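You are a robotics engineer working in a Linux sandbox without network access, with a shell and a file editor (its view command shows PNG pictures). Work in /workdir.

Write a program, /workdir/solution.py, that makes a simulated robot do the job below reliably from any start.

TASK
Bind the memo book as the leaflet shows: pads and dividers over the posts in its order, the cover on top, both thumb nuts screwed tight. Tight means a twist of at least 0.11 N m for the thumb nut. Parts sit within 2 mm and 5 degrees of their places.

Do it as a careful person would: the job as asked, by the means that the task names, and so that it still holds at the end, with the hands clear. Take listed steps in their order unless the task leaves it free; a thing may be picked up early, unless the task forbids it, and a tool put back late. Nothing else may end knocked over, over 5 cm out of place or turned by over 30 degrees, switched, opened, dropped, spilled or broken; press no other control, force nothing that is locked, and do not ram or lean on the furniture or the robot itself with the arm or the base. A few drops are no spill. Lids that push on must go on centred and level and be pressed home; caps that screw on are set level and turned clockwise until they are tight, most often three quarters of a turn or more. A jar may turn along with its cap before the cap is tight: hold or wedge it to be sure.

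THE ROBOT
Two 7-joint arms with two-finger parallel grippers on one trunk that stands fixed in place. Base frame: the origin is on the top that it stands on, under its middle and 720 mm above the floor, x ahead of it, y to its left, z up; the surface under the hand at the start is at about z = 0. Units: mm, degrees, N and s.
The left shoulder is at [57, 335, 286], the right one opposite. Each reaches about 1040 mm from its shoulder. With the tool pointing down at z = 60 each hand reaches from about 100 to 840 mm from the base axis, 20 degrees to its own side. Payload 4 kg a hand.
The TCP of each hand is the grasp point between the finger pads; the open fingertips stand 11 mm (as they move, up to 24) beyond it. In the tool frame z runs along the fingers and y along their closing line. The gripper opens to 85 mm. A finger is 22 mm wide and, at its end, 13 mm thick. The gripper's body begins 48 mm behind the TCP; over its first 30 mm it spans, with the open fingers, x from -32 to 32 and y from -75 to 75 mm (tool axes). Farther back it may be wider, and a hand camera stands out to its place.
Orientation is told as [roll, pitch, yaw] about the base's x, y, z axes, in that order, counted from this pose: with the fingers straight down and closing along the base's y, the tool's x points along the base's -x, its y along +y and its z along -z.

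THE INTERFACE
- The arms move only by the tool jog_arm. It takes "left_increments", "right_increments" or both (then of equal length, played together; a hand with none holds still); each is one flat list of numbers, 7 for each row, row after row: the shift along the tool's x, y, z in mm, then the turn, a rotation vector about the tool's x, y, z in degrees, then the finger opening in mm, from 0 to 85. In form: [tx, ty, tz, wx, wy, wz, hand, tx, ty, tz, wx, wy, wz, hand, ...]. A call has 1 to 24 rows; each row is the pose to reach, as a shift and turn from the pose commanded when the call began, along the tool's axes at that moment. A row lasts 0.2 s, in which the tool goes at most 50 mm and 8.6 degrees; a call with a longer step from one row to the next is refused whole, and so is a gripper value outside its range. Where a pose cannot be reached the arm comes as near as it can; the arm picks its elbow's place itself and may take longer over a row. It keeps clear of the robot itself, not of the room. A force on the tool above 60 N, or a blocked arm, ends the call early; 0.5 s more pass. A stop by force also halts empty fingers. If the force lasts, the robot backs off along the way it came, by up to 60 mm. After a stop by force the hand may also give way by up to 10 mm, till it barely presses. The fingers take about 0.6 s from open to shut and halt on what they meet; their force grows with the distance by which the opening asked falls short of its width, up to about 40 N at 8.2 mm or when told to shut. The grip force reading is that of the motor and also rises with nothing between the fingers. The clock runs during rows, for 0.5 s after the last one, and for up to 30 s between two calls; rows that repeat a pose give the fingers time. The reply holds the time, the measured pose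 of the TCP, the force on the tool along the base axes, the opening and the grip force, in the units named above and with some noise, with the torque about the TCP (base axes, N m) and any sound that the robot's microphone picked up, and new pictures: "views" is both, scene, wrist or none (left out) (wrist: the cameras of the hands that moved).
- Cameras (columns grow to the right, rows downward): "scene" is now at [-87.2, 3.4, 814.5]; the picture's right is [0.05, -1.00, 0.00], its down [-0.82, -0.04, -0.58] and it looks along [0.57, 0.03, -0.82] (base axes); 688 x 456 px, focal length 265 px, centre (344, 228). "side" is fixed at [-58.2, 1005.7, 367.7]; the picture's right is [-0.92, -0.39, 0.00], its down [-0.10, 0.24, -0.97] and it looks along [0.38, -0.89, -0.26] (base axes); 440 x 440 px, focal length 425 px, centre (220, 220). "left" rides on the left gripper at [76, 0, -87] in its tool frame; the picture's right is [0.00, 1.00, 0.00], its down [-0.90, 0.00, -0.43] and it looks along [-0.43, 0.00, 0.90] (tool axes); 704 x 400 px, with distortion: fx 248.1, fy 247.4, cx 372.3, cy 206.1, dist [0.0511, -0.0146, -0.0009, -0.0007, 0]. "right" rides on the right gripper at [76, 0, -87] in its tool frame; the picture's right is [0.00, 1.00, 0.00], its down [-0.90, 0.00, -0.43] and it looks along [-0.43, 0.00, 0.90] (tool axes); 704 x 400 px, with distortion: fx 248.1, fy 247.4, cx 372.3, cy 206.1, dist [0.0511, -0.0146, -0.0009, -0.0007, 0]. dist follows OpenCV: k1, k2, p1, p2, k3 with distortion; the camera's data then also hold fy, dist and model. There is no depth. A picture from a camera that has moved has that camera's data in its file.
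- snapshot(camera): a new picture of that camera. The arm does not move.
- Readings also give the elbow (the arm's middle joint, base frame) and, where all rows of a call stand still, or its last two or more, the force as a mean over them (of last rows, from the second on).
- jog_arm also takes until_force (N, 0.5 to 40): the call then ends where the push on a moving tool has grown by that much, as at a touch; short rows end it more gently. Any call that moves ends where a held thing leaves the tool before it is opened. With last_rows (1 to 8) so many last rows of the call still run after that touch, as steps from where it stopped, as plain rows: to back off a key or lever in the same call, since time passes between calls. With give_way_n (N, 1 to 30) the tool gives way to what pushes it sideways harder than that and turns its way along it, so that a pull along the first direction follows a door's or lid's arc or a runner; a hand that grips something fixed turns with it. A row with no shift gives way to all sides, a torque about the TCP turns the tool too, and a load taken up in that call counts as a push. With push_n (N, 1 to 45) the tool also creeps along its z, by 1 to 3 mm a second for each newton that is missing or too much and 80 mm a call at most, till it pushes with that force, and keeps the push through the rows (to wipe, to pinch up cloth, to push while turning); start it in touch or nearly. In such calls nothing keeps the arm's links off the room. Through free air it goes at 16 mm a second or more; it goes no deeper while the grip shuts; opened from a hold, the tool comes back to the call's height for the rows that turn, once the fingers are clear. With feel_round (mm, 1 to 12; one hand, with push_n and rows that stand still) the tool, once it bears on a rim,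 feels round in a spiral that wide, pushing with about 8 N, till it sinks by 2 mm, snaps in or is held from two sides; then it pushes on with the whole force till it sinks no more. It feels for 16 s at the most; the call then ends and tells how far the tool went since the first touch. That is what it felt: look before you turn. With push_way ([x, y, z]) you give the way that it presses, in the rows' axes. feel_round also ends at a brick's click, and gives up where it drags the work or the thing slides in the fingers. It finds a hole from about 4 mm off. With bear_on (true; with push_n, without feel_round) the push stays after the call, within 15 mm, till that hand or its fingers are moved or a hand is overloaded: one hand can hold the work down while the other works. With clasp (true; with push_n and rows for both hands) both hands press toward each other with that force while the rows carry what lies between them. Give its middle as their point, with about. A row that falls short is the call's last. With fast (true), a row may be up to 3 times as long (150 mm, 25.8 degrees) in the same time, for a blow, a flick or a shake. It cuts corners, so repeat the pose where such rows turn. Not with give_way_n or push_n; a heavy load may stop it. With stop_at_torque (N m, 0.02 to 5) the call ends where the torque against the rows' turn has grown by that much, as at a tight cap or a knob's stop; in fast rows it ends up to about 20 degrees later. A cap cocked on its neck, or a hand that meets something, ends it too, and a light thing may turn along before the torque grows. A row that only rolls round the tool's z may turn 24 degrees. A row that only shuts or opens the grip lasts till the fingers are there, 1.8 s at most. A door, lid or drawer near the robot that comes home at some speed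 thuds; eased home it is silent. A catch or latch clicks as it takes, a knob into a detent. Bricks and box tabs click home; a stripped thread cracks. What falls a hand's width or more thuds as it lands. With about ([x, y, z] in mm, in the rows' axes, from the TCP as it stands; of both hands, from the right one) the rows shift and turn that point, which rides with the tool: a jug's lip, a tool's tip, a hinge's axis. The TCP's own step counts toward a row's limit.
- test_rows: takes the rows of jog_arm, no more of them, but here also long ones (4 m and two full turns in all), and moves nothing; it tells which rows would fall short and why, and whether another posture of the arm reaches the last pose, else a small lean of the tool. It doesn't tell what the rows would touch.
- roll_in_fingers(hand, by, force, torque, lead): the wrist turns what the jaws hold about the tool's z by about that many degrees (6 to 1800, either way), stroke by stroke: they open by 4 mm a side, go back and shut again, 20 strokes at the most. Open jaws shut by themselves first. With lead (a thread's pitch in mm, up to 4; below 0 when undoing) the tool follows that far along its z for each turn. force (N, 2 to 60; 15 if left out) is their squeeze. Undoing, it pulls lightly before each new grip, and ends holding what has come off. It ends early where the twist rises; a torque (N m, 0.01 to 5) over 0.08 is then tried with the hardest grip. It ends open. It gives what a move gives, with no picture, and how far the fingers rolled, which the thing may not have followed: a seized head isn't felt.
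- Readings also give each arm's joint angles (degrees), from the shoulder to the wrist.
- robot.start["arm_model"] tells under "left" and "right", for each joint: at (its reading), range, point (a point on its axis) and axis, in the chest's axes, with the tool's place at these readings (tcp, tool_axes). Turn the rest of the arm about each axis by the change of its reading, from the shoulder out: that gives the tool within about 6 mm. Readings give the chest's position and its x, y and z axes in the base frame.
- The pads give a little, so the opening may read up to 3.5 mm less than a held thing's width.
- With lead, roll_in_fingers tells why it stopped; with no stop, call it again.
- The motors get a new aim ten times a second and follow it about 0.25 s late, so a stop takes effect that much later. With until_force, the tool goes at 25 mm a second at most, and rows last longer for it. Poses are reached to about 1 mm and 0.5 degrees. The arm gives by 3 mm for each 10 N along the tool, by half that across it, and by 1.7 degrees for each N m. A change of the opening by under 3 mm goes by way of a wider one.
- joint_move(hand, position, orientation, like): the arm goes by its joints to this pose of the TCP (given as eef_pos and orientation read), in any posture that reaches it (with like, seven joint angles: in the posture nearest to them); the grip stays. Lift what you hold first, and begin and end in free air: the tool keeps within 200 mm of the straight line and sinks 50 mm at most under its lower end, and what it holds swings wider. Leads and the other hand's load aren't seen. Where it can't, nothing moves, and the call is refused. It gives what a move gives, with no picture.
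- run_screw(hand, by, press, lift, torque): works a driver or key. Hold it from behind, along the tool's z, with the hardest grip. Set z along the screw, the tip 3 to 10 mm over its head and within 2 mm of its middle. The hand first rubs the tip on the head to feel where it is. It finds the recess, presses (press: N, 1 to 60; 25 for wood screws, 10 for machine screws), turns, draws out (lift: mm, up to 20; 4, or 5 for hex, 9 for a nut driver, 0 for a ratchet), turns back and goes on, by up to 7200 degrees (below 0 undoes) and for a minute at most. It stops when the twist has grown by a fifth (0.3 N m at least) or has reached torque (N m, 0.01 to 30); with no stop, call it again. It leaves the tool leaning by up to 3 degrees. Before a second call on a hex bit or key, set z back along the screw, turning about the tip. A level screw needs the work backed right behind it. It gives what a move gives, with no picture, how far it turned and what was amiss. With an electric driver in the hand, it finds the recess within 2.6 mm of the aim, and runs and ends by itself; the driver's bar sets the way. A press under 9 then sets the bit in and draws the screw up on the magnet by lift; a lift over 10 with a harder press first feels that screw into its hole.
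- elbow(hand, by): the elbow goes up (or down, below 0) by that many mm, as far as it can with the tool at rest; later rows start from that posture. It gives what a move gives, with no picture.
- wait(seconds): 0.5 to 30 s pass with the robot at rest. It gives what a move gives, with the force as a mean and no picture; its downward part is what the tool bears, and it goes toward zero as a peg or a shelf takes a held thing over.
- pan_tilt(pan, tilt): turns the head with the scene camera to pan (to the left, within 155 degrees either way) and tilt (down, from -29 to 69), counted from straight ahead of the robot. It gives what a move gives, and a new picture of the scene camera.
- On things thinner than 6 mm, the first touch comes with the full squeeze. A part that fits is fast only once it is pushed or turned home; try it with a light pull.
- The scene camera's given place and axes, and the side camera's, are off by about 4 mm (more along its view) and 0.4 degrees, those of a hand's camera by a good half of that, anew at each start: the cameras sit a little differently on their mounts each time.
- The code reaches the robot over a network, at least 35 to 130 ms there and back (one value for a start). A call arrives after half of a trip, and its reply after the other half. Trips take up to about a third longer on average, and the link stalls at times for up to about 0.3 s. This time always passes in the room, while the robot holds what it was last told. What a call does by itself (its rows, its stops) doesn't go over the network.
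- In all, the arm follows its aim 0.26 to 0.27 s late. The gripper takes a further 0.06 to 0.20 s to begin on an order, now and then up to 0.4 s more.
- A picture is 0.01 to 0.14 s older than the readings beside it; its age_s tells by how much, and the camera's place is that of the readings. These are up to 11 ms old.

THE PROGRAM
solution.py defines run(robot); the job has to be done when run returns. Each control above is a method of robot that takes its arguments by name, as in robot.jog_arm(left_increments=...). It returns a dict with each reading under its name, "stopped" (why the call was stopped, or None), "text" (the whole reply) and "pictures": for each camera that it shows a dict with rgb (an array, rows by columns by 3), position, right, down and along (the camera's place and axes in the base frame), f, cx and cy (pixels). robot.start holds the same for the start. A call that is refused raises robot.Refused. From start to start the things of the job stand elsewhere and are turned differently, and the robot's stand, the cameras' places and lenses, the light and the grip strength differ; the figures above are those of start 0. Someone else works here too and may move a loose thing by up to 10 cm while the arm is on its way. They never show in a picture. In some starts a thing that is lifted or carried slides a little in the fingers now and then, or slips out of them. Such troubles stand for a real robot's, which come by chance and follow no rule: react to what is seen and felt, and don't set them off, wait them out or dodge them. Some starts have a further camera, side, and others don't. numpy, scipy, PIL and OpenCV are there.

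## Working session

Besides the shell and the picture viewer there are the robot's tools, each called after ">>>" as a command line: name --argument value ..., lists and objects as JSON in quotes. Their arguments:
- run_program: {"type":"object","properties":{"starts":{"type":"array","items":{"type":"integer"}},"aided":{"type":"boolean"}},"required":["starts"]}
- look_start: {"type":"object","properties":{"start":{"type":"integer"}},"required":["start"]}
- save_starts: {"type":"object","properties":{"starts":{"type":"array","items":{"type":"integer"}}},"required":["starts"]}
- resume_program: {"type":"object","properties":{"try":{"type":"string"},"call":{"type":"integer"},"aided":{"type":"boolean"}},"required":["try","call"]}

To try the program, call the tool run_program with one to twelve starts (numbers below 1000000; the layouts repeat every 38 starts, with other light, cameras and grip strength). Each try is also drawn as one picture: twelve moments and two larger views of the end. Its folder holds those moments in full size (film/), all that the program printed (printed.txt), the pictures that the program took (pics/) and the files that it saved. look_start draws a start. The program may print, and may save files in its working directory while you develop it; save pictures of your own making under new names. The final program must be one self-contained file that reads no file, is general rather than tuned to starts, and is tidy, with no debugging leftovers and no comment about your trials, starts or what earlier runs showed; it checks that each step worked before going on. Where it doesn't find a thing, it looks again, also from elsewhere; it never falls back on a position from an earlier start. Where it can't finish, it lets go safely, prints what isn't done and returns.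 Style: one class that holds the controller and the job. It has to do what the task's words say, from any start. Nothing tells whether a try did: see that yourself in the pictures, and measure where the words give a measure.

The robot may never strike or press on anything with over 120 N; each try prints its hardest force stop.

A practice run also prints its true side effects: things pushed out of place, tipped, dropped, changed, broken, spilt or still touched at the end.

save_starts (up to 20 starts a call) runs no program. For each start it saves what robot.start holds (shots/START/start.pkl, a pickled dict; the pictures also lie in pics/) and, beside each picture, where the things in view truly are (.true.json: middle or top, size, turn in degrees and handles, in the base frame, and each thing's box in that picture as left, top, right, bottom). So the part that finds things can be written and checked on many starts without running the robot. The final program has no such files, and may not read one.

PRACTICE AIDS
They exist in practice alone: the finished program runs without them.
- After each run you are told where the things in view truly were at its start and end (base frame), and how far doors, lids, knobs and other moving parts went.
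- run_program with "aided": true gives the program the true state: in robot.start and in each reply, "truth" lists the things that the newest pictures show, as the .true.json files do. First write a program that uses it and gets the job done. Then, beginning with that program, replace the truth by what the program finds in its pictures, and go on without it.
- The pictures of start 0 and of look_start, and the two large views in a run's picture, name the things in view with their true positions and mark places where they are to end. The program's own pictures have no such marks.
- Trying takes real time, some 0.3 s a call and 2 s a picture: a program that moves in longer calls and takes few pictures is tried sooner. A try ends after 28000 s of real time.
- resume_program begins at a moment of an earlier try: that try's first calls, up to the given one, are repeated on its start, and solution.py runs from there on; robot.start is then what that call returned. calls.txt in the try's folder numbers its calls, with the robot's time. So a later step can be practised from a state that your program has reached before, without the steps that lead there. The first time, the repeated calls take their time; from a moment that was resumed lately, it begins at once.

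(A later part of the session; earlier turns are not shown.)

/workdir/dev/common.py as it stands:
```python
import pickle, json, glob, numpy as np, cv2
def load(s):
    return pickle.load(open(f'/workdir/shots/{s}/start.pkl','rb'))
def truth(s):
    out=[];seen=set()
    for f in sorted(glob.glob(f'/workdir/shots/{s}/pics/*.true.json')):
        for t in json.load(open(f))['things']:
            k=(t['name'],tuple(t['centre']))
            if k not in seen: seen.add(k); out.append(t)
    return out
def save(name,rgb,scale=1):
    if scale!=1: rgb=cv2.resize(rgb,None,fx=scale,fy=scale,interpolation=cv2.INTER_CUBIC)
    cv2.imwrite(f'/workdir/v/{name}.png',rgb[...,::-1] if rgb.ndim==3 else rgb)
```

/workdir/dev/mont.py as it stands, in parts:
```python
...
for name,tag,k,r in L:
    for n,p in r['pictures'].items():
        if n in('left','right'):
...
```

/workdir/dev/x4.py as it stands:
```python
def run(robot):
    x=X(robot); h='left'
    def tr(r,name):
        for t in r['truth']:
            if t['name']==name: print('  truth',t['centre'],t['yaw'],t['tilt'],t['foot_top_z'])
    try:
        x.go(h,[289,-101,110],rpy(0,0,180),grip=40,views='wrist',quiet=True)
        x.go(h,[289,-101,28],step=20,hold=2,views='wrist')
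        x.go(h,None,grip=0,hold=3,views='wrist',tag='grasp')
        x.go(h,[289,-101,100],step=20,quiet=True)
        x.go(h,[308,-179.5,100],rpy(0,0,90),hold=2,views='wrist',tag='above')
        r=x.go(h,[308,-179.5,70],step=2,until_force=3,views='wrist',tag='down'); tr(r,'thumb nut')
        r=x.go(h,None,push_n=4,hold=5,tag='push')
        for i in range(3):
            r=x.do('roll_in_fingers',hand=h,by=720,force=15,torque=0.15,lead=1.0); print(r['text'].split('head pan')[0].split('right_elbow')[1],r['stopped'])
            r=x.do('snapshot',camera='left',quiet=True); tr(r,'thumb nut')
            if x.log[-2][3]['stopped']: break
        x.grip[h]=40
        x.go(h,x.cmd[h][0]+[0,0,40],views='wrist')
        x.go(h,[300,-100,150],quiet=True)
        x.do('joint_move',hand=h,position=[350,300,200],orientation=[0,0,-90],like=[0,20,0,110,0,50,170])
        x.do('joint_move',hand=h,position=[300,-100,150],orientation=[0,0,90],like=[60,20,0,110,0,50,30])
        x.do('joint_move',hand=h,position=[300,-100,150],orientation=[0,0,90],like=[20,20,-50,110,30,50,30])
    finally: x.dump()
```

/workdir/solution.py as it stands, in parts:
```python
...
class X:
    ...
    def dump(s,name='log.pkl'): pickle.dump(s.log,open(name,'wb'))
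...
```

```bash
cd /workdir/dev; cat > kin.py <<'EOF'
from common import *
from scipy.spatial.transform import Rotation as Rot
from xbase import rpy
np.set_printoptions(suppress=True,precision=1,linewidth=200)
def rot(a,ang):
    K=np.array([[0,-a[2],a[1]],[a[2],0,-a[0]],[-a[1],a[0],0]]); return np.eye(3)+np.sin(ang)*K+(1-np.cos(ang))*K@K
def fk(m,q):
    R=np.eye(3); t=np.array([0,0,286.]); P=[];A=[]
    for p,a,d in zip(np.array(m['point']),np.array(m['axis']),np.radians(np.array(q)-m['at'])):
        a=a/np.linalg.norm(a); P.append(R@p+t); A.append(R@a); r=rot(a,d); t=t+R@(p-r@p); R=R@r
    return R@m['tcp']+t,R@np.array(m['tool_axes']).T,np.array(P),np.array(A)
def step(m,q,p,R,W=np.ones(7)):
    for i in range(4):
        t,Q,P,A=fk(m,q); J=np.vstack([np.cross(A,t-P).T/1000,A.T])
        e=np.r_[(p-t)/1000,Rot.from_matrix(R@Q.T).as_rotvec()]
        q=q+np.degrees(W*(J.T@np.linalg.solve((J*W)@J.T+1e-6*np.eye(6),e)))
    return q
if __name__=='__main__':
  for run,s in(('003_start0',0),('005_start4',4)):
    st=load(s); L=pickle.load(open(f'../runs/{run}/log.pkl','rb')); prev=None
    for n,tag,k,r in L:
        if 'left_eef_pos' not in r: continue
        if prev is not None and n=='jog_arm':
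            h='left' if 'left_increments' in k else 'right'; m=st['arm_model'][h]
            q=np.array(prev[h+'_joint angles']); q1=np.array(r[h+'_joint angles'])
            if abs(q1-q).max()>25:
                p0,R0,_,_=fk(m,q); p1,R1,_,_=fk(m,q1); w=Rot.from_matrix(R0.T@R1).as_rotvec()
                for u in np.linspace(0,1,25)[1:]: q=step(m,q,p0+(p1-p0)*u,R0@Rot.from_rotvec(w*u).as_matrix())
                print(h,q1,q-q1,p1-r[h+'_eef_pos'])
        prev=r
EOF
python3 kin.py | head -40; python3 -c "
from common import *
for s in range(0,38):
    T=truth(s); b=[t for t in T if t['name']=='back cover']
    if not b: continue
    b=np.array(b[0]['centre'][:2])
    print(s,*['%s %s %d'%(t['name'][:9],(np.array(t['centre'][:2])-b).astype(int),t['yaw']) for t in T if t['name'] in('leaflet','bead pattern card','bead board')])
print({t['name']:t.get('size') for s in range(38) for t in truth(s)})
" | awk 'NR%2==1 || NR>30'
```

```text
left [  2.9  37.5 -58.3 115.5  41.8  51.   95.6] [-0.2  0.2 -0.3 -0.   0.2  0.2 -0.2] [-0.4  0.1  0.2]
left [ 22.8  27.2 -32.  122.2  23.6  36.7  18.6] [-0.2  0.1 -0.3 -0.   0.3  0.1 -0.3] [ 0.3  0.7 -0. ]
left [ 42.8  23.4  -5.4 123.4   3.7  33.1 -50.8] [-0.3  0.  -0.4 -0.   0.3  0.  -0.3] [-0.1 -0.2  0.4]
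left [  61.8   23.8   18.8  124.   -12.8   34.  -123.9] [ 1.1  0.1  1.4  0.  -1.   0.1  1.1] [-0.3  0.7 -0. ]
left [ 33.1  24.7 -18.6 122.6  13.7  34.7 -16.4] [-0.4  0.1 -0.6 -0.   0.4  0.1 -0.4] [-0.1 -0.4  0.7]
left [-10.9  43.7 -50.9 118.2  50.7  43.2 107.7] [-0.2  0.2 -0.4 -0.   0.4  0.3 -0.3] [ 0.1 -0.1  0.4]
left [-49.1  41.7 -61.  114.1  46.9  53.1 143. ] [-0.1  0.2 -0.3 -0.   0.2  0.2 -0.2] [ 0.6 -0.2  0.6]
left [  5.2  23.5 -58.9 109.   46.   56.7  94.3] [-0.3  0.2 -0.5 -0.   0.3  0.2 -0.2] [-0.1  0.4 -0.1]
left [ 79.8  36.8  27.3 117.4  -9.3  21.3 -49.8] [ 0.3  0.1  0.4  0.  -0.7  0.   0.7] [ 0.1 -0.3  0.3]
left [ 49.2  42.6   8.2  97.8 -19.8  52.6 -28.9] [ 0.3  0.   0.4  0.  -0.3  0.1  0.3] [-0.2  0.6  0.2]
left [ 20.9  16.  -10.5 110.    3.9  54.3  56.6] [ 0.9 -0.1  1.2  0.  -0.4 -0.   0.4] [0.1 0.6 0.1]
right [-26.5   3.    0.1 125.4   0.1  51.5 -63.6] [-1.5  0.  -1.6 -0.   0.1 -0.  -0.1] [0.3 0.1 0.5]
right [-75.9  18.9 -65.2 144.8  33.8  31.6 -15.5] [ 45.5 -10.7  55.8   1.2 -31.1  -5.6  36.5] [ 0.5 -0.1  0.5]
right [-80.1  40.4 -86.7 144.9  57.3  49.8 -48.7] [  8.5 -19.9  25.6   0.2 -20.3 -19.5  29.9] [ 0.3 -0.2  0.4]
right [-27.7  50.1 -86.9 135.5  61.   61.3  -9.3] [ 0.   1.4 -1.2  0.   0.6  1.6 -1.1] [-0.3 -0.1  0. ]
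right [-77.5  66.2 -89.1 110.1  68.   81.2  51.4] [ 0.   0.1 -0.1  0.   0.   0.1 -0. ] [ 0.8 -0.3  0.3]
right [-29.6  50.5 -88.2 135.8  61.1  61.7  -8.1] [-0.  -0.6  0.5 -0.  -0.3 -0.6  0.5] [ 0.2 -0.1  0.4]
right [-100.6   44.7 -101.2  109.4   44.1   83.8  -10.9] [ 0.   0.1 -0.1  0.   0.1  0.1 -0.1] [ 0.5 -0.3  0.3]
left [ 23.7  34.3 -86.9 145.1  50.9  46.1 -97.4] [ 40.2 -26.1  63.2   0.9 -43.8 -19.   56.9] [0.2 0.3 0.2]
left [  55.    52.   -24.8   67.7   21.4   64.8 -170.6] [ -5.2   2.9 -12.5  -0.3  11.    3.   -6.6] [0.7 0.  0.5]
left [ -2.6  20.2 -40.8 108.7  15.5  56.8 -45.2] [ 0.8 -0.3  1.1  0.  -0.5 -0.1  0.5] [0.6 0.1 0.5]
right [ -98.4   71.8 -106.9  135.7   65.4   88.    42.5] [-0.  -0.1  0.1 -0.  -0.  -0.1  0.1] [ 0.4 -0.2  0.3]
right [-28.4  53.  -89.4 135.5  62.6  64.3 -10.5] [ 0.   0.3 -0.2  0.   0.1  0.3 -0.2] [0.4 0.4 0.5]
right [ -14.    23.1  -49.9  136.    33.4   33.2 -152.3] [-0.1  0.1 -0.2 -0.   0.2  0.1 -0.2] [-0.2 -0.1  0.2]
right [-74.3   8.8 -36.  109.9   5.9  63.  -53.9] [-1.8  0.3 -2.2 -0.   0.5  0.  -0.5] [ 0.3 -0.   0.1]
left [  21.    32.2   -9.9  103.7    7.6   44.8 -131. ] [-0.4  0.1 -0.6 -0.   0.4  0.  -0.4] [-0.1 -0.4  0.2]
left [  63.2   49.2   -7.8   68.6    8.4   62.6 -162.5] [-0.2  0.  -0.3 -0.   0.3  0.  -0.2] [ 0.3  0.7 -0.1]
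0 leaflet [314 -27] -89
2 leaflet [317   0] -90
4 leaflet [317   0] -90
6 bead patt [293 610] -90 leaflet [317   0] -90
8 leaflet [317   0] -90
10 leaflet [310  30] -92 bead patt [294 610] -90
12 bead patt [294 610] -90 leaflet [307  -7] -90
16 leaflet [317   0] -90
20 leaflet [317   0] -90
22 leaflet [317   0] -90
24 leaflet [309  11] -91 bead patt [294 610] -90
27 leaflet [306 -38] -90
29 leaflet [314 -10] -90 bead patt [293 610] -90
31 leaflet [300   1] -89
33 leaflet [274 -30] -92
35 leaflet [274   5] -91 bead patt [293 610] -90
36 leaflet [317   0] -90
37 bead patt [294 610] -90 leaflet [317   0] -90
{'punched note pad': [118.0, 56.0, 8.0], 'tab divider': [131.0, 56.0, 2.0], 'front cover': [120.0, 58.0, 3.0], 'thumb nut': [21.0, 21.0, 15.0], 'page rest': [120.0, 330.0, 18.0], 'leaflet': [420.0, 235.0, 236.0], 'nut board': [110.0, 40.0, 16.0], 'back cover': [120.0, 58.0, 52.0], 'window handle': None, 'pen end knob': [14.0, 14.0, 14.0], 'bead pattern card': [220.0, 188.0, 257.0], 'beehive bead': [20.0, 20.0, 20.0], 'round bead': [16.0, 16.0, 14.0], 'bead board': [100.0, 150.0, 19.0], 'spacer bead': [14.0, 14.0, 8.0]}
```

```bash
cd /workdir/dev; cat > ortho.py <<'EOF'
from common import *
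def proj(p,X):
    q=(X-p['position'])@np.array([p['right'],p['down'],p['along']]).T
    z=np.where(q[...,2]>1,q[...,2],np.nan)
    x=q[...,0]/z; y=q[...,1]/z
    if 'dist' in p:
        k1,k2,p1,p2,_=p['dist']; r2=x*x+y*y; r2=np.where(r2<3.5,r2,np.nan); d=1+k1*r2+k2*r2*r2
        x,y=x*d+2*p1*x*y+p2*(r2+2*x*x),y*d+p1*(r2+2*y*y)+2*p2*x*y
    return np.nan_to_num(np.stack([p['f']*x+p['cx'],p.get('fy',p['f'])*y+p['cy']],-1),nan=-100).astype(np.float32)
def ortho(p,x0,x1,y0,y1,z,res,tick):
    xs,ys=np.meshgrid(np.arange(x1,x0,-res),np.arange(y1,y0,-res),indexing='ij')
    u=proj(p,np.stack([xs,ys,xs*0+z],-1)); im=cv2.remap(p['rgb'],u[...,0],u[...,1],cv2.INTER_CUBIC)
    for x in np.arange(np.ceil(x0/tick)*tick,x1,tick):
        r=int((x1-x)/res); im[r:r+1,::6]=(255,255,0); cv2.putText(im,str(int(x)),(0,r),0,.4,(255,255,0),1)
    for y in np.arange(np.ceil(y0/tick)*tick,y1,tick):
        c=int((y1-y)/res); im[::6,c:c+1]=(255,255,0); cv2.putText(im,str(int(y)),(c,12),0,.4,(255,255,0),1)
    return im
if __name__=='__main__':
    a=ortho(load(0)['pictures']['scene'],-200,900,-700,900,0,2,100)
    L=pickle.load(open('../runs/004_start4/log.pkl','rb')); P=[r['pictures']['left'] for n,t,k,r in L if r['pictures']]
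    b=ortho(P[8],120,340,30,190,18,.4,20)
    c=ortho(load(3)['pictures']['scene'],-100,450,0,400,0,1,50)
    save('a',np.hstack([a,b,c]))
EOF
python3 ortho.py; python3 - <<'EOF'
import sys; sys.path.insert(0,'/workdir/dev')
from common import *
save('b',np.hstack([load(0)['pictures']['side']['rgb'],load(13)['pictures']['side']['rgb'],load(6)['pictures']['side']['rgb']]))
print([(t['name'],t['centre']) for t in truth(3) if 'bead' in t['name']],[(s,t['name'],t['centre']) for s in range(38) for t in truth(s) if 'bead board' in t['name']])
EOF
```

```text
[] [(13, 'bead board', [300.0, 150.0, 10.0]), (18, 'bead board', [300.0, 750.0, 10.0]), (25, 'bead board', [300.0, 150.0, 10.0])]
```

View /workdir/v/a.png

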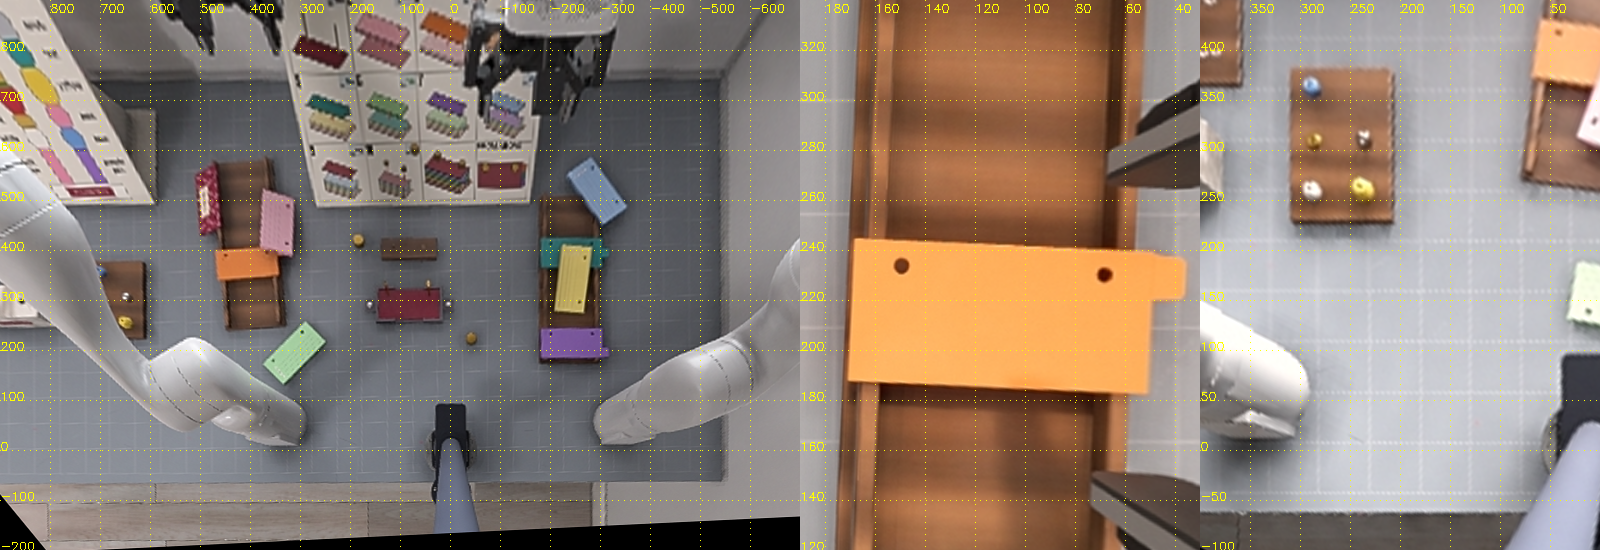

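View /workdir/v/b.png

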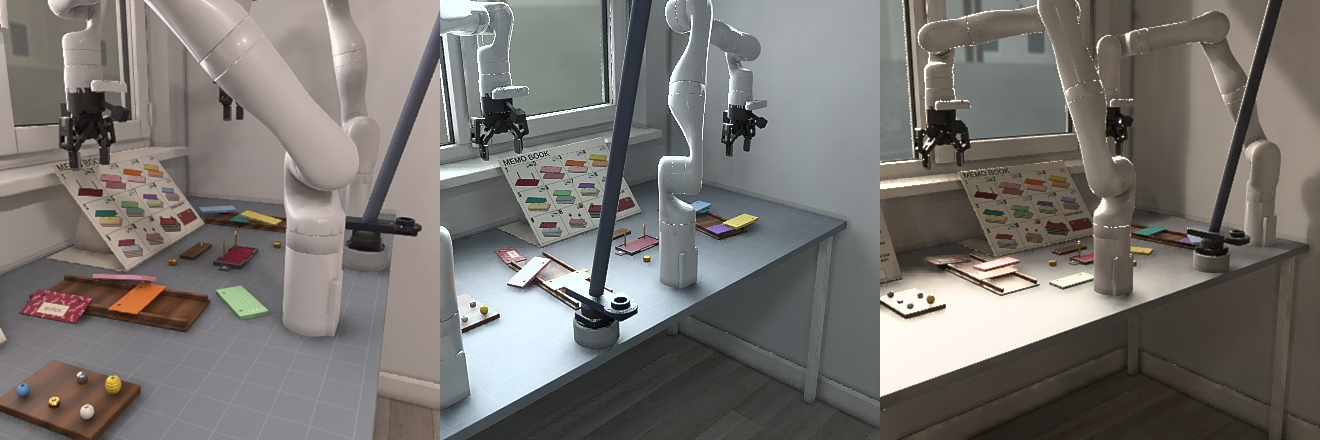

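```bash
cd /workdir/dev; python3 - <<'EOF'
from common import *
from ortho import proj
# draw candidate sill lines into views of start 0 / 5
out=[]
for s,cam in((0,'left'),(0,'right'),(5,'left'),(0,'scene')):
    p=load(s)['pictures'][cam]; im=p['rgb'].copy()
    col=352 if cam!='scene' else 230
    C=np.array([p['right'],p['down'],p['along']]).T
    if cam=='right': col=150
    if cam=='left': col=420
    g=im[:,col-3:col+4].mean((1,2)); d=np.gradient(cv2.GaussianBlur(g[:,None],(1,5),1)[:,0])
    rows=[r for r in range(2,len(g)-2) if abs(d[r])>2.0 and abs(d[r])>=abs(d[r-1]) and abs(d[r])>abs(d[r+1])]
    print(s,cam,p['position'])
    for r in rows:
        K=np.array([[p['f'],0,p['cx']],[0,p.get('fy',p['f']),p['cy']],[0,0,1]])
        n=cv2.undistortPoints(np.array([[[col,r]]],float),K,p.get('dist',np.zeros(5)))[0,0]; v=C@[*n,1]
        if v[0]/-v[2]>.55: print('  ',r,round(d[r],1),'x at z=0,150,200,250:',[int(p['position'][0]+v[0]*(z-p['position'][2])/v[2]) for z in(0,150,200,250)])
    im[:,col]=(255,0,0); out.append(im[:400,col-100:col+100])
save('a',np.hstack(out),1.5)
EOF
```

```text
0 left [463.  287.7 335.4]
   254 -3.1 x at z=0,150,200,250: [711, 600, 563, 526]
   258 -2.1 x at z=0,150,200,250: [719, 604, 566, 528]
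   264 -3.0 x at z=0,150,200,250: [732, 611, 571, 531]
   269 13.6 x at z=0,150,200,250: [742, 617, 575, 534]
   274 8.2 x at z=0,150,200,250: [753, 623, 580, 536]
   278 4.0 x at z=0,150,200,250: [762, 628, 583, 539]
   346 -12.9 x at z=0,150,200,250: [937, 725, 654, 583]
   353 16.3 x at z=0,150,200,250: [959, 737, 663, 589]
   371 -50.1 x at z=0,150,200,250: [1017, 769, 686, 604]
0 right [290.3 -87.8 422.5]
   256 3.7 x at z=0,150,200,250: [605, 493, 456, 418]
   262 3.1 x at z=0,150,200,250: [620, 503, 463, 424]
   319 -28.8 x at z=0,150,200,250: [783, 608, 550, 491]
   360 10.3 x at z=0,150,200,250: [929, 702, 627, 551]
   365 5.3 x at z=0,150,200,250: [949, 715, 637, 559]
   386 -8.7 x at z=0,150,200,250: [1039, 773, 684, 596]
5 left [325.4 225.4 425.8]
   228 2.1 x at z=0,150,200,250: [576, 487, 458, 429]
   231 2.8 x at z=0,150,200,250: [583, 492, 462, 431]
   242 -3.1 x at z=0,150,200,250: [609, 509, 476, 442]
   247 3.5 x at z=0,150,200,250: [621, 517, 482, 447]
   250 5.0 x at z=0,150,200,250: [629, 522, 486, 450]
   255 17.8 x at z=0,150,200,250: [641, 530, 493, 456]
   259 -7.4 x at z=0,150,200,250: [652, 537, 498, 460]
   262 3.7 x at z=0,150,200,250: [659, 542, 502, 463]
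   267 -15.0 x at z=0,150,200,250: [673, 550, 509, 468]
   272 -8.6 x at z=0,150,200,250: [686, 559, 517, 474]
   276 4.1 x at z=0,150,200,250: [697, 566, 522, 479]
   281 2.9 x at z=0,150,200,250: [711, 575, 530, 484]
   291 3.9 x at z=0,150,200,250: [740, 594, 545, 496]
   295 8.8 x at z=0,150,200,250: [752, 602, 552, 501]
   351 -6.5 x at z=0,150,200,250: [943, 725, 653, 580]
   356 16.0 x at z=0,150,200,250: [963, 738, 663, 588]
   374 3.3 x at z=0,150,200,250: [1037, 786, 703, 619]
   377 -48.9 x at z=0,150,200,250: [1050, 795, 710, 624]
0 scene [-87.2   3.4 814.5]
   36 44.0 x at z=0,150,200,250: [2237, 1809, 1666, 1524]
   40 -29.9 x at z=0,150,200,250: [2164, 1749, 1611, 1473]
   46 2.9 x at z=0,150,200,250: [2059, 1664, 1532, 1400]
   90 -3.1 x at z=0,150,200,250: [1451, 1168, 1073, 979]
   105 3.7 x at z=0,150,200,250: [1292, 1038, 953, 868]
   114 2.9 x at z=0,150,200,250: [1205, 967, 888, 808]
   117 -5.6 x at z=0,150,200,250: [1177, 944, 867, 789]
   121 6.3 x at z=0,150,200,250: [1141, 915, 840, 764]
   130 8.9 x at z=0,150,200,250: [1065, 852, 782, 711]
   132 -21.0 x at z=0,150,200,250: [1048, 839, 769, 699]
   142 -20.5 x at z=0,150,200,250: [969, 775, 710, 645]
   146 4.8 x at z=0,150,200,250: [939, 750, 687, 624]
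   149 -3.2 x at z=0,150,200,250: [917, 732, 671, 609]
   152 3.7 x at z=0,150,200,250: [896, 715, 654, 594]
   156 4.6 x at z=0,150,200,250: [868, 692, 633, 574]
   162 -4.6 x at z=0,150,200,250: [827, 659, 602, 546]
   172 -9.2 x at z=0,150,200,250: [763, 606, 554, 502]
   175 -5.6 x at z=0,150,200,250: [744, 591, 540, 489]
   188 2.7 x at z=0,150,200,250: [667, 528, 482, 436]
   192 2.0 x at z=0,150,200,250: [645, 510, 465, 420]
   207 -3.5 x at z=0,150,200,250: [565, 445, 405, 365]
   209 -4.0 x at z=0,150,200,250: [555, 437, 397, 358]
   212 5.4 x at z=0,150,200,250: [540, 425, 386, 347]
   215 -2.3 x at z=0,150,200,250: [526, 413, 375, 337]
   219 -7.7 x at z=0,150,200,250: [506, 397, 360, 324]
   227 -4.7 x at z=0,150,200,250: [469, 367, 332, 298]
   231 -3.8 x at z=0,150,200,250: [451, 352, 319, 286]
   234 3.8 x at z=0,150,200,250: [438, 341, 309, 276]
   242 29.7 x at z=0,150,200,250: [403, 313, 283, 253]
```

View /workdir/v/a.png

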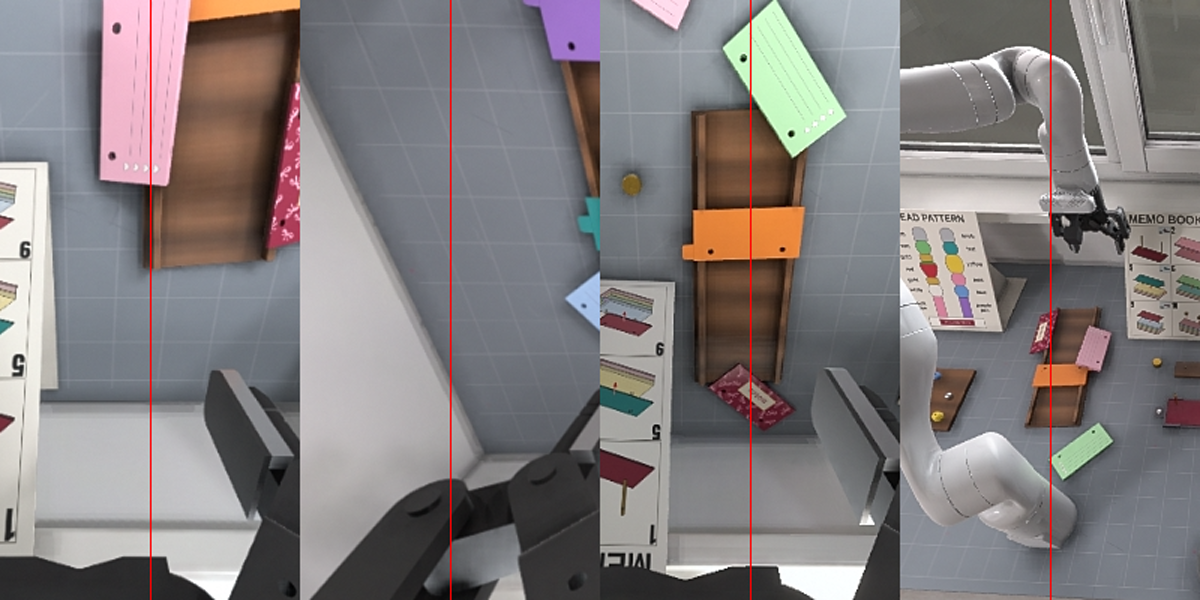

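```bash
mkdir -p /workdir/dev/parts; cd /workdir/dev/parts; cat > a_head.py <<'EOF'
"""Binds the memo book: threads the pages over the posts in the leaflet's order and screws both nuts tight.

Units are mm, degrees and N. A pose is a 4 x 4 matrix in the base frame. A sheet's frame lies in its middle, with x
along its length, y toward its holes and z out of its face; the book's frame is that of the back cover's face.
"""
import itertools
from types import SimpleNamespace

import cv2
import numpy as np
from scipy import ndimage
from scipy.optimize import least_squares, linear_sum_assignment
from scipy.spatial.transform import Rotation

HANDS = ("left", "right")
SIDE = {"left": 1, "right": -1}
UP = np.array([0.0, 0.0, 1.0])
TOOL_DOWN = np.diag([-1.0, 1.0, -1.0])

PADS = ("pink", "yellow", "green", "blue")
DIVIDERS = ("orange", "teal", "purple")
SHEET_SIZE = {**dict.fromkeys(PADS, (118.0, 56.0, 8.0)), **dict.fromkeys(DIVIDERS, (118.0, 56.0, 2.0)),
              "cover": (120.0, 58.0, 3.0)}
HOLES = np.array([[-40.0, 18.0], [40.0, 18.0]])
HOLE_RADIUS = 3.5
BOOK_FACE, POST_TOP = 8.0, 57.0
NUT_RADIUS, NUT_HEIGHT = 10.3, 15.0

EOF
cat > b_geom.py <<'EOF'

# ---------------------------------------------------------------------------------------------------------- poses

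def turn(vector):
    """Rotation matrix of a rotation vector in degrees."""
    return cv2.Rodrigues(np.radians(np.asarray(vector, float)))[0]


def turn_vector(rotation):
    return Rotation.from_matrix(rotation).as_rotvec(degrees=True)


def frame(position=(0, 0, 0), rotation=np.eye(3)):
    pose = np.eye(4)
    pose[:3, :3], pose[:3, 3] = rotation, position
    return pose


def inverse(pose):
    return frame(-pose[:3, :3].T @ pose[:3, 3], pose[:3, :3].T)


def apply(pose, points):
    return np.asarray(points, float) @ pose[:3, :3].T + pose[:3, 3]


def shifted(pose, shift):
    return frame(pose[:3, 3] + shift, pose[:3, :3])


def step_pose(step):
    """Pose of a shift followed by a rotation vector."""
    return frame(step[:3], turn(step[3:6]))


def pose_gap(a, b):
    """Distance and angle between two poses."""
    return np.linalg.norm(a[:3, 3] - b[:3, 3]), np.linalg.norm(turn_vector(a[:3, :3].T @ b[:3, :3]))


def unit(vector):
    return vector / np.maximum(np.linalg.norm(vector, axis=-1, keepdims=True), 1e-9)


def wrap(angle):
    return (angle + 180) % 360 - 180


def heading(vector):
    return np.degrees(np.arctan2(vector[1], vector[0]))


def tilt_of(axis):
    return np.degrees(np.arccos(np.clip(abs(axis[2]), 0, 1)))


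def tool_pose(position, yaw, pitch=0.0):
    """A tool that points down; a positive pitch raises its camera's side."""
    return frame(position, turn(UP * yaw) @ TOOL_DOWN @ turn([0, pitch, 0]))


def yaw_and_lean(pose):
    """Splits a tool's orientation into its yaw and the rotation vector that leans it from the vertical."""
    axis = np.cross(-UP, pose[:3, 2])
    lean = unit(axis) * np.degrees(np.arctan2(np.linalg.norm(axis), -pose[2, 2]))
    return heading((turn(-lean) @ pose[:3, :3] @ TOOL_DOWN)[:, 0]), lean


def line(start, end, step=45.0, turn_step=8.0):
    """Poses along the straight way from one pose to another, without the first."""
    distance, angle = pose_gap(start, end)
    count = max(1, int(np.ceil(max(distance / step, angle / turn_step))))
    change = turn_vector(start[:3, :3].T @ end[:3, :3])
    return [frame(start[:3, 3] + (end[:3, 3] - start[:3, 3]) * u, start[:3, :3] @ turn(change * u))
            for u in np.arange(1, count + 1) / count]


def grid(*axes):
    return np.array(list(itertools.product(*axes)), float)


def box(pose, size):
    return pose, np.asarray(size, float) / 2


def box_distance(points, solid):
    """Signed distance of points from a box."""
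    pose, half = solid
    beyond = np.abs((points - pose[:3, 3]) @ pose[:3, :3]) - half
    return np.linalg.norm(np.maximum(beyond, 0), axis=-1) + np.minimum(beyond.max(-1), 0)


# -------------------------------------------------------------------------------------------------- arm and hand

def arm_state(model, joints):
    """Tool pose, joint places and joint axes in the base frame."""
    pose, places, axes = model.chest, [], []
    for point, axis, angle in zip(model.points, model.axes, joints - model.at):
        places.append(pose[:3, :3] @ point + pose[:3, 3])
        axes.append(pose[:3, :3] @ axis)
        rotation = turn(axis * angle)
        pose = pose @ frame(point - rotation @ point, rotation)
    return pose @ model.tool, np.array(places), np.array(axes)


def follow(model, joints, target, rounds=2):
    """Joint angles after the smallest joint motion toward a pose, as the arm's controller makes it."""
    for _ in range(rounds):
        pose, places, axes = arm_state(model, joints)
        jacobian = np.vstack([np.cross(axes, pose[:3, 3] - places).T / 1000, axes.T])
        error = np.r_[(target[:3, 3] - pose[:3, 3]) / 1000, cv2.Rodrigues(target[:3, :3] @ pose[:3, :3].T)[0][:, 0]]
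        change = np.degrees(jacobian.T @ np.linalg.solve(jacobian @ jacobian.T + 1e-5 * np.eye(6), error))
        joints = joints + change * min(1.0, 25 / max(np.abs(change).max(), 1e-9))
    return joints


def upright_posture(model, target):
    """Joint angles that reach a pose with the elbow up, or None where the wrist is out of reach."""
    wrist = apply(target, [0, 0, -model.hand_length]) - model.shoulder
    reach = np.linalg.norm(wrist)
    upper, fore = model.upper_arm, model.forearm
    if not 245 < reach < upper + fore - 8:
        return None
    bend = np.degrees(np.arccos((reach ** 2 - upper ** 2 - fore ** 2) / (2 * upper * fore)))
    rise = np.degrees(np.arcsin(wrist[2] / reach) + np.arccos((upper ** 2 + reach ** 2 - fore ** 2) / (2 * upper * reach)))
    signs = np.sign(model.axes[[0, 6], 2]) * -1
    joints = np.array([-heading(wrist) * signs[0], 90 - rise, 0, bend, 0, 90 + rise - bend,
                       wrap(180 - yaw_and_lean(target)[0] + heading(wrist)) * signs[1]])
    joints = follow(model, joints, target, 8)
    joints[6] = wrap(joints[6])
    return joints if pose_gap(arm_state(model, joints)[0], target)[0] < 2 else None


def joint_room(model, joints):
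    """Degrees left to the nearest joint limit."""
    return min((joints - model.limits[:, 0]).min(), (model.limits[:, 1] - joints).min())


def fingertip(opening):
    """How far the fingertips stand beyond the TCP."""
    return float(np.interp(opening, [0, 21, 40, 56, 62, 66.5, 70, 78, 85],
                           [24.5, 24.1, 22.4, 19.7, 18.4, 17.3, 16.2, 13.7, 11.0]))


def hand_spheres(opening):
    """Spheres (x, y, z, radius in the tool frame) that cover the hand and the wrist."""
    half, tip = opening / 2, fingertip(opening)
    pair = [(0, half + 5, tip - 11, 12), (0, half + 12, tip - 36, 16), (0, half + 18, tip - 60, 18), (0, 40, -80, 26)]
    return np.array([(x, y * sign, z, r) for x, y, z, r in pair for sign in (-1, 1)]
                    + [(0, 0, -85, 42), (0, 0, -135, 42), (0, 0, -190, 46), (0, 0, -250, 50), (0, 0, -310, 55),
                       (80, 0, -100, 32), (50, -25, -170, 28), (50, 25, -170, 28)], float)

EOF
cd ..; python3 - <<'EOF'
from common import *
m=load(0)['arm_model']
for h in m:
    P=np.array(m[h]['point']); print(np.linalg.norm(P[3]-P[1]),np.linalg.norm(P[5]-P[3]),np.linalg.norm(P[5]-m[h]['tcp']))
from kin import fk
for h in m:
  for q in([0,30,0,100,0,50,0],[20,30,0,100,0,50,0],[0,30,0,100,0,50,20]):
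    t,R,P,A=fk(m[h],q); print(h,q,t,R[:,0],R[:,2],np.degrees(np.arctan2(-R[1,0],-R[0,0])))
print([ (load(s)['arm_model']['right']['axis'][0],load(s)['arm_model']['left']['axis'][0]) for s in (3,13)])
EOF
```

```text
420.8872651910485 314.42344060200094 309.50003231017604
420.8514464748814 314.4546708191818 309.50003231017604
left [0, 30, 0, 100, 0, 50, 0] [511.2 328.7 138.9] [1. 0. 0.] [ 0. -0. -1.] -179.9902216050531
left [20, 30, 0, 100, 0, 50, 0] [483.6 174.4 138.9] [ 0.9 -0.3  0. ] [ 0. -0. -1.] 160.0097783949469
left [0, 30, 0, 100, 0, 50, 20] [511.2 328.7 138.9] [ 0.9 -0.3  0. ] [ 0. -0. -1.] 160.00977834389565
right [0, 30, 0, 100, 0, 50, 0] [ 511.2 -328.7  138.9] [ 1. -0.  0.] [ 0.  0. -1.] 179.99522621077023
right [20, 30, 0, 100, 0, 50, 0] [ 483.6 -174.5  138.9] [0.9 0.3 0. ] [ 0.  0. -1.] -160.0047737892298
right [0, 30, 0, 100, 0, 50, 20] [ 511.2 -328.7  138.9] [0.9 0.3 0. ] [ 0.  0. -1.] -160.00477376761896
[([0.0, 0.0, 1.0], [0.0, 0.0, -1.0]), ([0.0, 0.0, 1.0], [0.0, 0.0, -1.0])]
```

```bash
cd /workdir/dev/parts; cat > c_cam.py <<'EOF'

# -------------------------------------------------------------------------------------------------------- cameras

def camera_pose(view):
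    return view.tool @ view.mount


def project(view, points, camera=None):
    """Pixels of points in the base frame; those outside of the lens's field come out far outside the picture."""
    camera = camera_pose(view) if camera is None else camera
    local = (np.asarray(points, float) - camera[:3, 3]) @ camera[:3, :3]
    depth = np.maximum(local[..., 2], 1e-3)
    x, y = local[..., 0] / depth, local[..., 1] / depth
    k1, k2, p1, p2, k3 = view.dist
    r2 = np.minimum(x * x + y * y, 3.4)
    radial = 1 + r2 * (k1 + r2 * (k2 + r2 * k3))
    u = view.lens[0, 0] * (x * radial + 2 * p1 * x * y + p2 * (r2 + 2 * x * x)) + view.lens[0, 2]
    v = view.lens[1, 1] * (y * radial + 2 * p2 * x * y + p1 * (r2 + 2 * y * y)) + view.lens[1, 2]
    return np.clip(np.stack([u, v], -1), -2000, 2000)


def on_level(view, pixels, z):
    """Where the rays of pixels meet the level plane at height z."""
    pixels = np.asarray(pixels, float)
    flat = cv2.undistortPoints(pixels.reshape(-1, 1, 2), view.lens, view.dist)[:, 0]
    camera = camera_pose(view)
    rays = np.c_[flat, np.ones(len(flat))] @ camera[:3, :3].T
    points = camera[:3, 3] + rays * ((z - camera[2, 3]) / np.minimum(rays[:, 2:], -1e-3))
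    return points.reshape(pixels.shape[:-1] + (3,))


def sample(image, pixels, smooth=True):
    """Values of an image at pixels, zero outside of it."""
    shape = pixels.shape[:-1]
    flat = pixels.reshape(-1, shape[-1], 2).astype(np.float32)
    values = cv2.remap(image, flat, None, cv2.INTER_LINEAR if smooth else cv2.INTER_NEAREST)
    return values.reshape(shape + image.shape[2:])

EOF
cat > m_motion.py <<'EOF'

class MemoBinder:
    """Holds the controller and the job."""

    def __init__(self, robot):
        self.robot = robot
        self.state = robot.start
        self.arms = {hand: self.read_arm_model(hand) for hand in HANDS}
        self.commanded = {hand: self.pose(hand) for hand in HANDS}
        self.opening = dict.fromkeys(HANDS, 85.0)
        self.mounts = {hand: self.stated_mount(hand) for hand in HANDS}
        self.book = None
        self.leaflet = None

    # ---------------------------------------------------------------------------------------------------- readings

    def pose(self, hand):
        rotation = Rotation.from_euler("xyz", self.state[f"{hand}_orientation"], degrees=True).as_matrix()
        return frame(self.state[f"{hand}_eef_pos"], rotation @ TOOL_DOWN)

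    def joints(self, hand):
        return np.array(self.state[f"{hand}_joint angles"], float)

    def width(self, hand):
        return self.state[f"{hand}_gripper_width"]

    def force(self, hand):
        return np.array(self.state.get(f"{hand}_mean force", self.state[f"{hand}_ft_force"]), float)

    def read_arm_model(self, hand):
        told = self.state["arm_model"][hand]
        points = np.array(told["point"], float)
        chest = frame(self.state["chest position"], np.array(self.state["chest axes"], float).T)
        tool = frame(told["tcp"], Rotation.from_matrix(np.array(told["tool_axes"], float).T).as_matrix())
        return SimpleNamespace(points=points, axes=unit(np.array(told["axis"], float)), at=np.array(told["at"], float),
                               limits=np.array(told["range"], float), chest=chest, tool=tool,
                               shoulder=apply(chest, [*points[0, :2], points[1, 2]]),
                               upper_arm=np.linalg.norm(points[3] - points[1]),
                               forearm=np.linalg.norm(points[5] - points[3]),
                               hand_length=np.linalg.norm(tool[:3, 3] - points[5]))

    @staticmethod
    def stated_camera(picture):
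        axes = np.array([picture["right"], picture["down"], picture["along"]], float).T
        return frame(picture["position"], Rotation.from_matrix(axes).as_matrix())

    def stated_mount(self, hand):
        return inverse(self.pose(hand)) @ self.stated_camera(self.state["pictures"][hand])

    def view(self, camera):
        """The newest picture of a camera, with its place and lens."""
        if camera not in self.state["pictures"]:
            self.call("snapshot", camera=camera)
        picture = self.state["pictures"][camera]
        lens = np.array([[picture["f"], 0, picture["cx"]], [0, picture.get("fy", picture["f"]), picture["cy"]], [0, 0, 1]])
        view = SimpleNamespace(rgb=np.ascontiguousarray(picture["rgb"], np.uint8), lens=lens, camera=camera,
                               dist=np.array(picture.get("dist", np.zeros(5)), float),
                               tool=self.stated_camera(picture), mount=np.eye(4), opening=None)
        if camera in HANDS:
            view.tool, view.mount, view.opening = self.pose(camera), self.mounts[camera], self.width(camera)
        return view

    # ------------------------------------------------------------------------------------------------------ moving

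    def call(self, control, **arguments):
        reply = getattr(self.robot, control)(**arguments)
        self.state = reply if "left_eef_pos" in reply else {**self.state, "pictures": reply["pictures"]}
        return reply

    def rows(self, hand, poses):
        back = inverse(self.commanded[hand])
        steps = [back @ pose for pose in poses]
        return [float(x) for step in steps for x in (*step[:3, 3], *turn_vector(step[:3, :3]), self.opening[hand])]

    def jog(self, hand, poses, opening=None, hold=0, look=False, **options):
        """Moves a hand through poses and tells whether it got to the last one."""
        if opening is not None:
            self.opening[hand] = float(np.clip(opening, 0, 85))
        poses = list(poses) + [poses[-1]] * hold
        for first in range(0, len(poses), 21):
            part = poses[first:first + 21]
            pictures = {"views": "wrist"} if look and first + 21 >= len(poses) else {}
            reply = self.call("jog_arm", **{f"{hand}_increments": self.rows(hand, part)}, **pictures, **options)
            short = bool(reply["stopped"]) or "out of reach" in reply["text"]
            self.commanded[hand] = self.pose(hand) if short or "push_n" in options else part[-1]
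            if short:
                return False
        return True

    def move(self, hand, target, step=45.0, **options):
        return self.jog(hand, line(self.commanded[hand], target, step), **options)

    def set_opening(self, hand, opening, **options):
        return self.jog(hand, [self.commanded[hand]], opening=opening, hold=1, **options)

    def raise_elbow(self, hand):
        """Brings an elbow that has swung aside back up."""
        upright = upright_posture(self.arms[hand], self.pose(hand))
        if upright is None or joint_room(self.arms[hand], upright) < 3:
            return
        elbows = [arm_state(self.arms[hand], joints)[1][3] for joints in (self.joints(hand), upright)]
        if np.linalg.norm(elbows[1] - elbows[0]) > 70 and abs(upright[6] - self.joints(hand)[6]) < 150:
            self.call("elbow", hand=hand, by=float(max(elbows[1][2] - elbows[0][2], 5) + 5))
            self.commanded[hand] = self.pose(hand)

    # ------------------------------------------------------------------------------------------- planning the ways

    def room(self):
        """Boxes for what stands tall: the walls, both cards, the robot's feet and its camera mast."""
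        bench = self.book @ frame((0, 0, -BOOK_FACE), turn(UP * 90))
        card = frame(rotation=turn([0, 37.4, 0]))
        leaflet, span = (bench @ frame((150, 0, 0)), 510) if self.leaflet is None else (self.leaflet, 426)
        return [box(bench @ frame((540, 0, 400)), (200, 3000, 1600)),
                box(bench @ frame((0, -720, 400)), (3000, 200, 1600)),
                box(leaflet @ card @ frame((100, 0, 150)), (204, span, 304)),
                box(bench @ frame((198, 610, 0)) @ card @ frame((100, 0, 160)), (204, 226, 324)),
                box(bench @ frame((10, 570, 15)), (154, 104, 30)),
                box(frame((0, 0, 25)), (86, 86, 50)), box(frame((0, 0, 85)), (144, 60, 60)),
                box(frame((-45, 0, 450), turn([0, -8, 0])), (44, 44, 720)),
                *[box(frame((*arm.shoulder[:2], 160)), (90, 90, 320)) for arm in self.arms.values()]]

    def clearance(self, spheres, solids):
        return min((box_distance(spheres[:, :3], solid) - spheres[:, 3]).min() for solid in solids)

    def rehearse(self, hand, joints, poses, opening, load=None):
        """Joint angles at the end of a way, or None if a limit or the room is in the way."""
        arm, body = self.arms[hand], hand_spheres(opening)
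        body = body if load is None else np.vstack([body, load])
        room = self.room()
        swept = np.vstack([np.c_[apply(pose, body[:, :3]), body[:, 3]] for pose in poses])
        at_start = self.clearance(swept[:len(body)], room)
        if self.clearance(swept, room) < min(4.0, at_start - 1):
            return None
        least, links = min(2.5, joint_room(arm, joints) - 0.3), []
        for pose in poses:
            joints = follow(arm, joints, pose)
            if joint_room(arm, joints) < least or joints[3] < 14:
                return None
            places = arm_state(arm, joints)[1]
            links += [(*places[3], 62), (*(places[3] + places[5]) / 2, 55), (*(places[3] + places[1]) / 2, 60)]
        return joints if self.clearance(np.array(links), room[:4] + room[7:8]) > 5 else None

    def crossing(self, hand, start, goal, spin, via):
        """A way between two poses that turns the tool by spin and bends round the arm's own shoulder."""
        arm = self.arms[hand]
        (yaw, lean), goal_lean = yaw_and_lean(start), yaw_and_lean(goal)[1]
        corners = np.array([start[:3, 3], *via, goal[:3, 3]])
        along = np.r_[0, np.cumsum(np.linalg.norm(np.diff(corners, axis=0), axis=1) + 1e-6)]
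        count = int(np.ceil(max(along[-1] / 44, np.hypot(spin, np.linalg.norm(goal_lean - lean)) / 7.8, 1)))
        nearest = min(230, *[np.linalg.norm((corner - arm.shoulder)[:2]) - 1 for corner in corners[[0, -1]]])
        poses = [start]
        for u in np.arange(1, count) / count:
            place = [np.interp(u * along[-1], along, corners[:, axis]) for axis in range(3)]
            pose = frame(place, turn(lean + (goal_lean - lean) * u) @ turn(UP * (yaw + spin * u)) @ TOOL_DOWN)
            outward = unit((pose[:3, 3] - arm.shoulder) * [1, 1, 0])
            while (np.linalg.norm(apply(pose, [0, 0, -arm.hand_length]) - arm.shoulder) < 262
                   or np.linalg.norm((pose[:3, 3] - arm.shoulder)[:2]) < nearest):
                pose = shifted(pose, outward * 4)
            poses += line(poses[-1], pose, 48, 8.4)
        return poses[1:] + line(poses[-1], goal, 48, 8.4)

    def ways(self, hand, joints, start, goal, height, opening, load=None):
        """Yields rehearsed ways that rise to a height, cross and come down, each with its last joint angles."""
        short = wrap(yaw_and_lean(goal)[0] - yaw_and_lean(start)[0])
        sweep = heading(goal[:3, 3] - self.arms[hand].shoulder) - heading(start[:3, 3] - self.arms[hand].shoulder)
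        spins = [spin for spin in (short, short - 360 * np.sign(short))
                 if abs(joints[6] + self.arms[hand].axes[6, 2] * (spin - sweep) * 0.75) < 185]
        for rise, detour in itertools.product((0, 70, 160), (False, True)):
            first, last = (shifted(pose, UP * max(0, height + rise - pose[2, 3])) for pose in (start, goal))
            via = [(self.book[0, 3] - 20, *pose[1:3, 3]) for pose in (first, last)] if detour else []
            for spin in spins:
                poses = (line(start, first) if first[2, 3] > start[2, 3] else []) \
                    + self.crossing(hand, first, last, spin, via) + (line(last, goal) if last[2, 3] > goal[2, 3] else [])
                reached = self.rehearse(hand, joints, [start] + poses, opening, load)
                if reached is not None:
                    yield poses, reached

    def robot_agrees(self, hand, poses):
        """Asks the robot whether it can follow a way; it knows its own body best."""
        picked = [poses[i] for i in np.unique(np.linspace(0, len(poses) - 1, 24).round().astype(int))]
        try:
            return "would fall short" not in self.robot.test_rows(**{f"{hand}_increments": self.rows(hand, picked)})["text"]
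        except self.robot.Refused:
            return True

    def travel(self, hand, goal, height=105.0, load=None, opening=None, **options):
        """Goes to a pose through free air."""
        self.commanded[hand] = self.pose(hand)
        widest = max(self.width(hand), opening or 0)
        ways = self.ways(hand, self.joints(hand), self.commanded[hand], goal, height, widest, load)
        for poses, _ in itertools.islice(ways, 5):
            if self.robot_agrees(hand, poses):
                return self.jog(hand, poses, opening=opening, **options)
        return False

    def reachable(self, hand, pose, opening=85.0, margin=6.0):
        """The upright posture for a pose, if that keeps clear of the limits and the room."""
        body = hand_spheres(opening)
        if self.clearance(np.c_[apply(pose, body[:, :3]), body[:, 3]], self.room()) < margin:
            return None
        joints = upright_posture(self.arms[hand], pose)
        if joints is None or joint_room(self.arms[hand], joints) < 3 or abs(joints[6]) > 167:
            return None
        return joints

    def park(self, hand):
        """Takes a hand out of the other one's way, to its own side."""
        shoulder = self.arms[hand].shoulder
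        y = SIDE[hand] * max(300.0, SIDE[hand] * self.book[1, 3] + 380)
        x = shoulder[0] + max(130.0, np.sqrt(max(0.0, 320 ** 2 - (y - shoulder[1]) ** 2)))
        if np.linalg.norm(self.pose(hand)[:3, 3] - [x, y, 260]) < 30:
            return
        outward = heading([x - shoulder[0], y - shoulder[1]])
        held = wrap(yaw_and_lean(self.pose(hand))[0] - heading(self.pose(hand)[:3, 3] - shoulder) - 180)
        for swing in (np.clip(held, -120, 120), 0):
            if self.travel(hand, tool_pose((x, y, 260), outward + 180 + swing), height=130):
                return

    def take_turn(self, hand):
        self.park("left" if hand == "right" else "right")

    def viewpoints(self, hand, target, distance, shifts, yaws=()):
        """Sets of tool poses from which the hand's camera sees a point, the handiest first."""
        now = yaw_and_lean(self.pose(hand))[0]
        ranked = sorted([(abs(wrap(yaw - now)) / 4 + (0 if index < len(yaws) else 50) + extra + more, yaw, pitch, far)
                         for index, yaw in enumerate([*yaws, *(now + np.arange(0, 360, 30))])
                         for pitch, extra in ((0, 0), (15, 55), (-18, 60)) for far, more in ((1, 0), (1.3, 70))])
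        for _, yaw, pitch, far in ranked:
            aim = self.mounts[hand][:3, 3] + distance * far * (turn([0, -19, 0]) @ UP)
            poses = [tool_pose(target, yaw, pitch) @ frame(-aim + [0, shift * far, 0]) for shift in shifts]
            if all(self.reachable(hand, pose) is not None for pose in poses):
                yield poses

    def look_at(self, hand, target, distance=200.0, shifts=(55.0, -55.0), yaws=()):
        """Pictures of a point from places side by side."""
        self.take_turn(hand)
        for poses in itertools.islice(self.viewpoints(hand, target, distance, shifts, yaws), 6):
            views = []
            for pose in poses:
                if not self.travel(hand, pose, opening=85, hold=1, look=True):
                    break
                views.append(self.view(hand))
            if len(views) == len(poses):
                return views
        return []
EOF
cd ..; cat > collect.py <<'EOF'

import os,sys,pickle,time,re
sys.path.insert(0,'/workdir/dev')
from common import truth
def run(robot):
    s=int(re.search(r'start(\d+)',os.getcwd()).group(1)); T=truth(s%38)
    b=MemoBinder(robot); out=[]; t0=time.time()
    for h in HANDS+('scene',): out.append(('start',b.view(h)))
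    B=[t['centre'] for t in T if t['name']=='back cover']
    B=B[0] if B else {13:(290,-420),14:(290,-320),17:(290,-320),18:(290,180),25:(290,-420)}[s%38]
    b.book=frame((B[0],B[1],8),turn(UP*-90))
    try:
        for h in ('right','left'):
            b.take_turn(h); b.raise_elbow(h); sg=SIDE[h]
            for tgt,yaw in (((B[0]+150,B[1]+sg*300,0),0),((B[0]-110,B[1]+sg*300,0),180),((B[0]-40,B[1]+sg*30,0),180-90*sg)):
                V=b.look_at(h,np.array(tgt,float),360,(0,),[yaw]); out+=[('survey',v) for v in V]
                if not V: print('no view',h,tgt)
            for yaw in (90,180,270):
                V=b.look_at(h,np.array([B[0],B[1],15.]),190,(0,),[yaw]); out+=[('book',v) for v in V]
            b.raise_elbow(h)
            for t in T:
                if t['name'] in('punched note pad','tab divider','front cover','thumb nut') and (t['centre'][1]>B[1])==(h=='left'):
                    nut=t['name']=='thumb nut'
                    V=b.look_at(h,np.array(t['centre']),170 if nut else 200,(45,-45) if nut else (55,-55),[] if nut else [t['yaw'],t['yaw']+180]); out+=[(t,v) for v in V]
                    if not V: print('no view',h,t)
                    b.raise_elbow(h)
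            if h=='right':
                b.park(h); b.call('pan_tilt',pan=float(heading([700,B[1]])),tilt=48); out.append(('scene',b.view('scene')))
        b.park('left'); out.append(('scene',b.view('scene')))
    finally:
        for _,v in out: v.rgb=cv2.imencode('.png',v.rgb)[1]
        pickle.dump(out,open(f'/workdir/dev/data/{s}.pkl','wb'))
    print('done',len(out),'sim',b.state['t'],'real',time.time()-t0,'cpu',time.process_time())
EOF
mkdir -p data; cat parts/a_head.py parts/b_geom.py parts/c_cam.py parts/m_motion.py collect.py > ../solution.py; python3 -c "import ast;ast.parse(open('../solution.py').read())"
```

```text
(no output)
```

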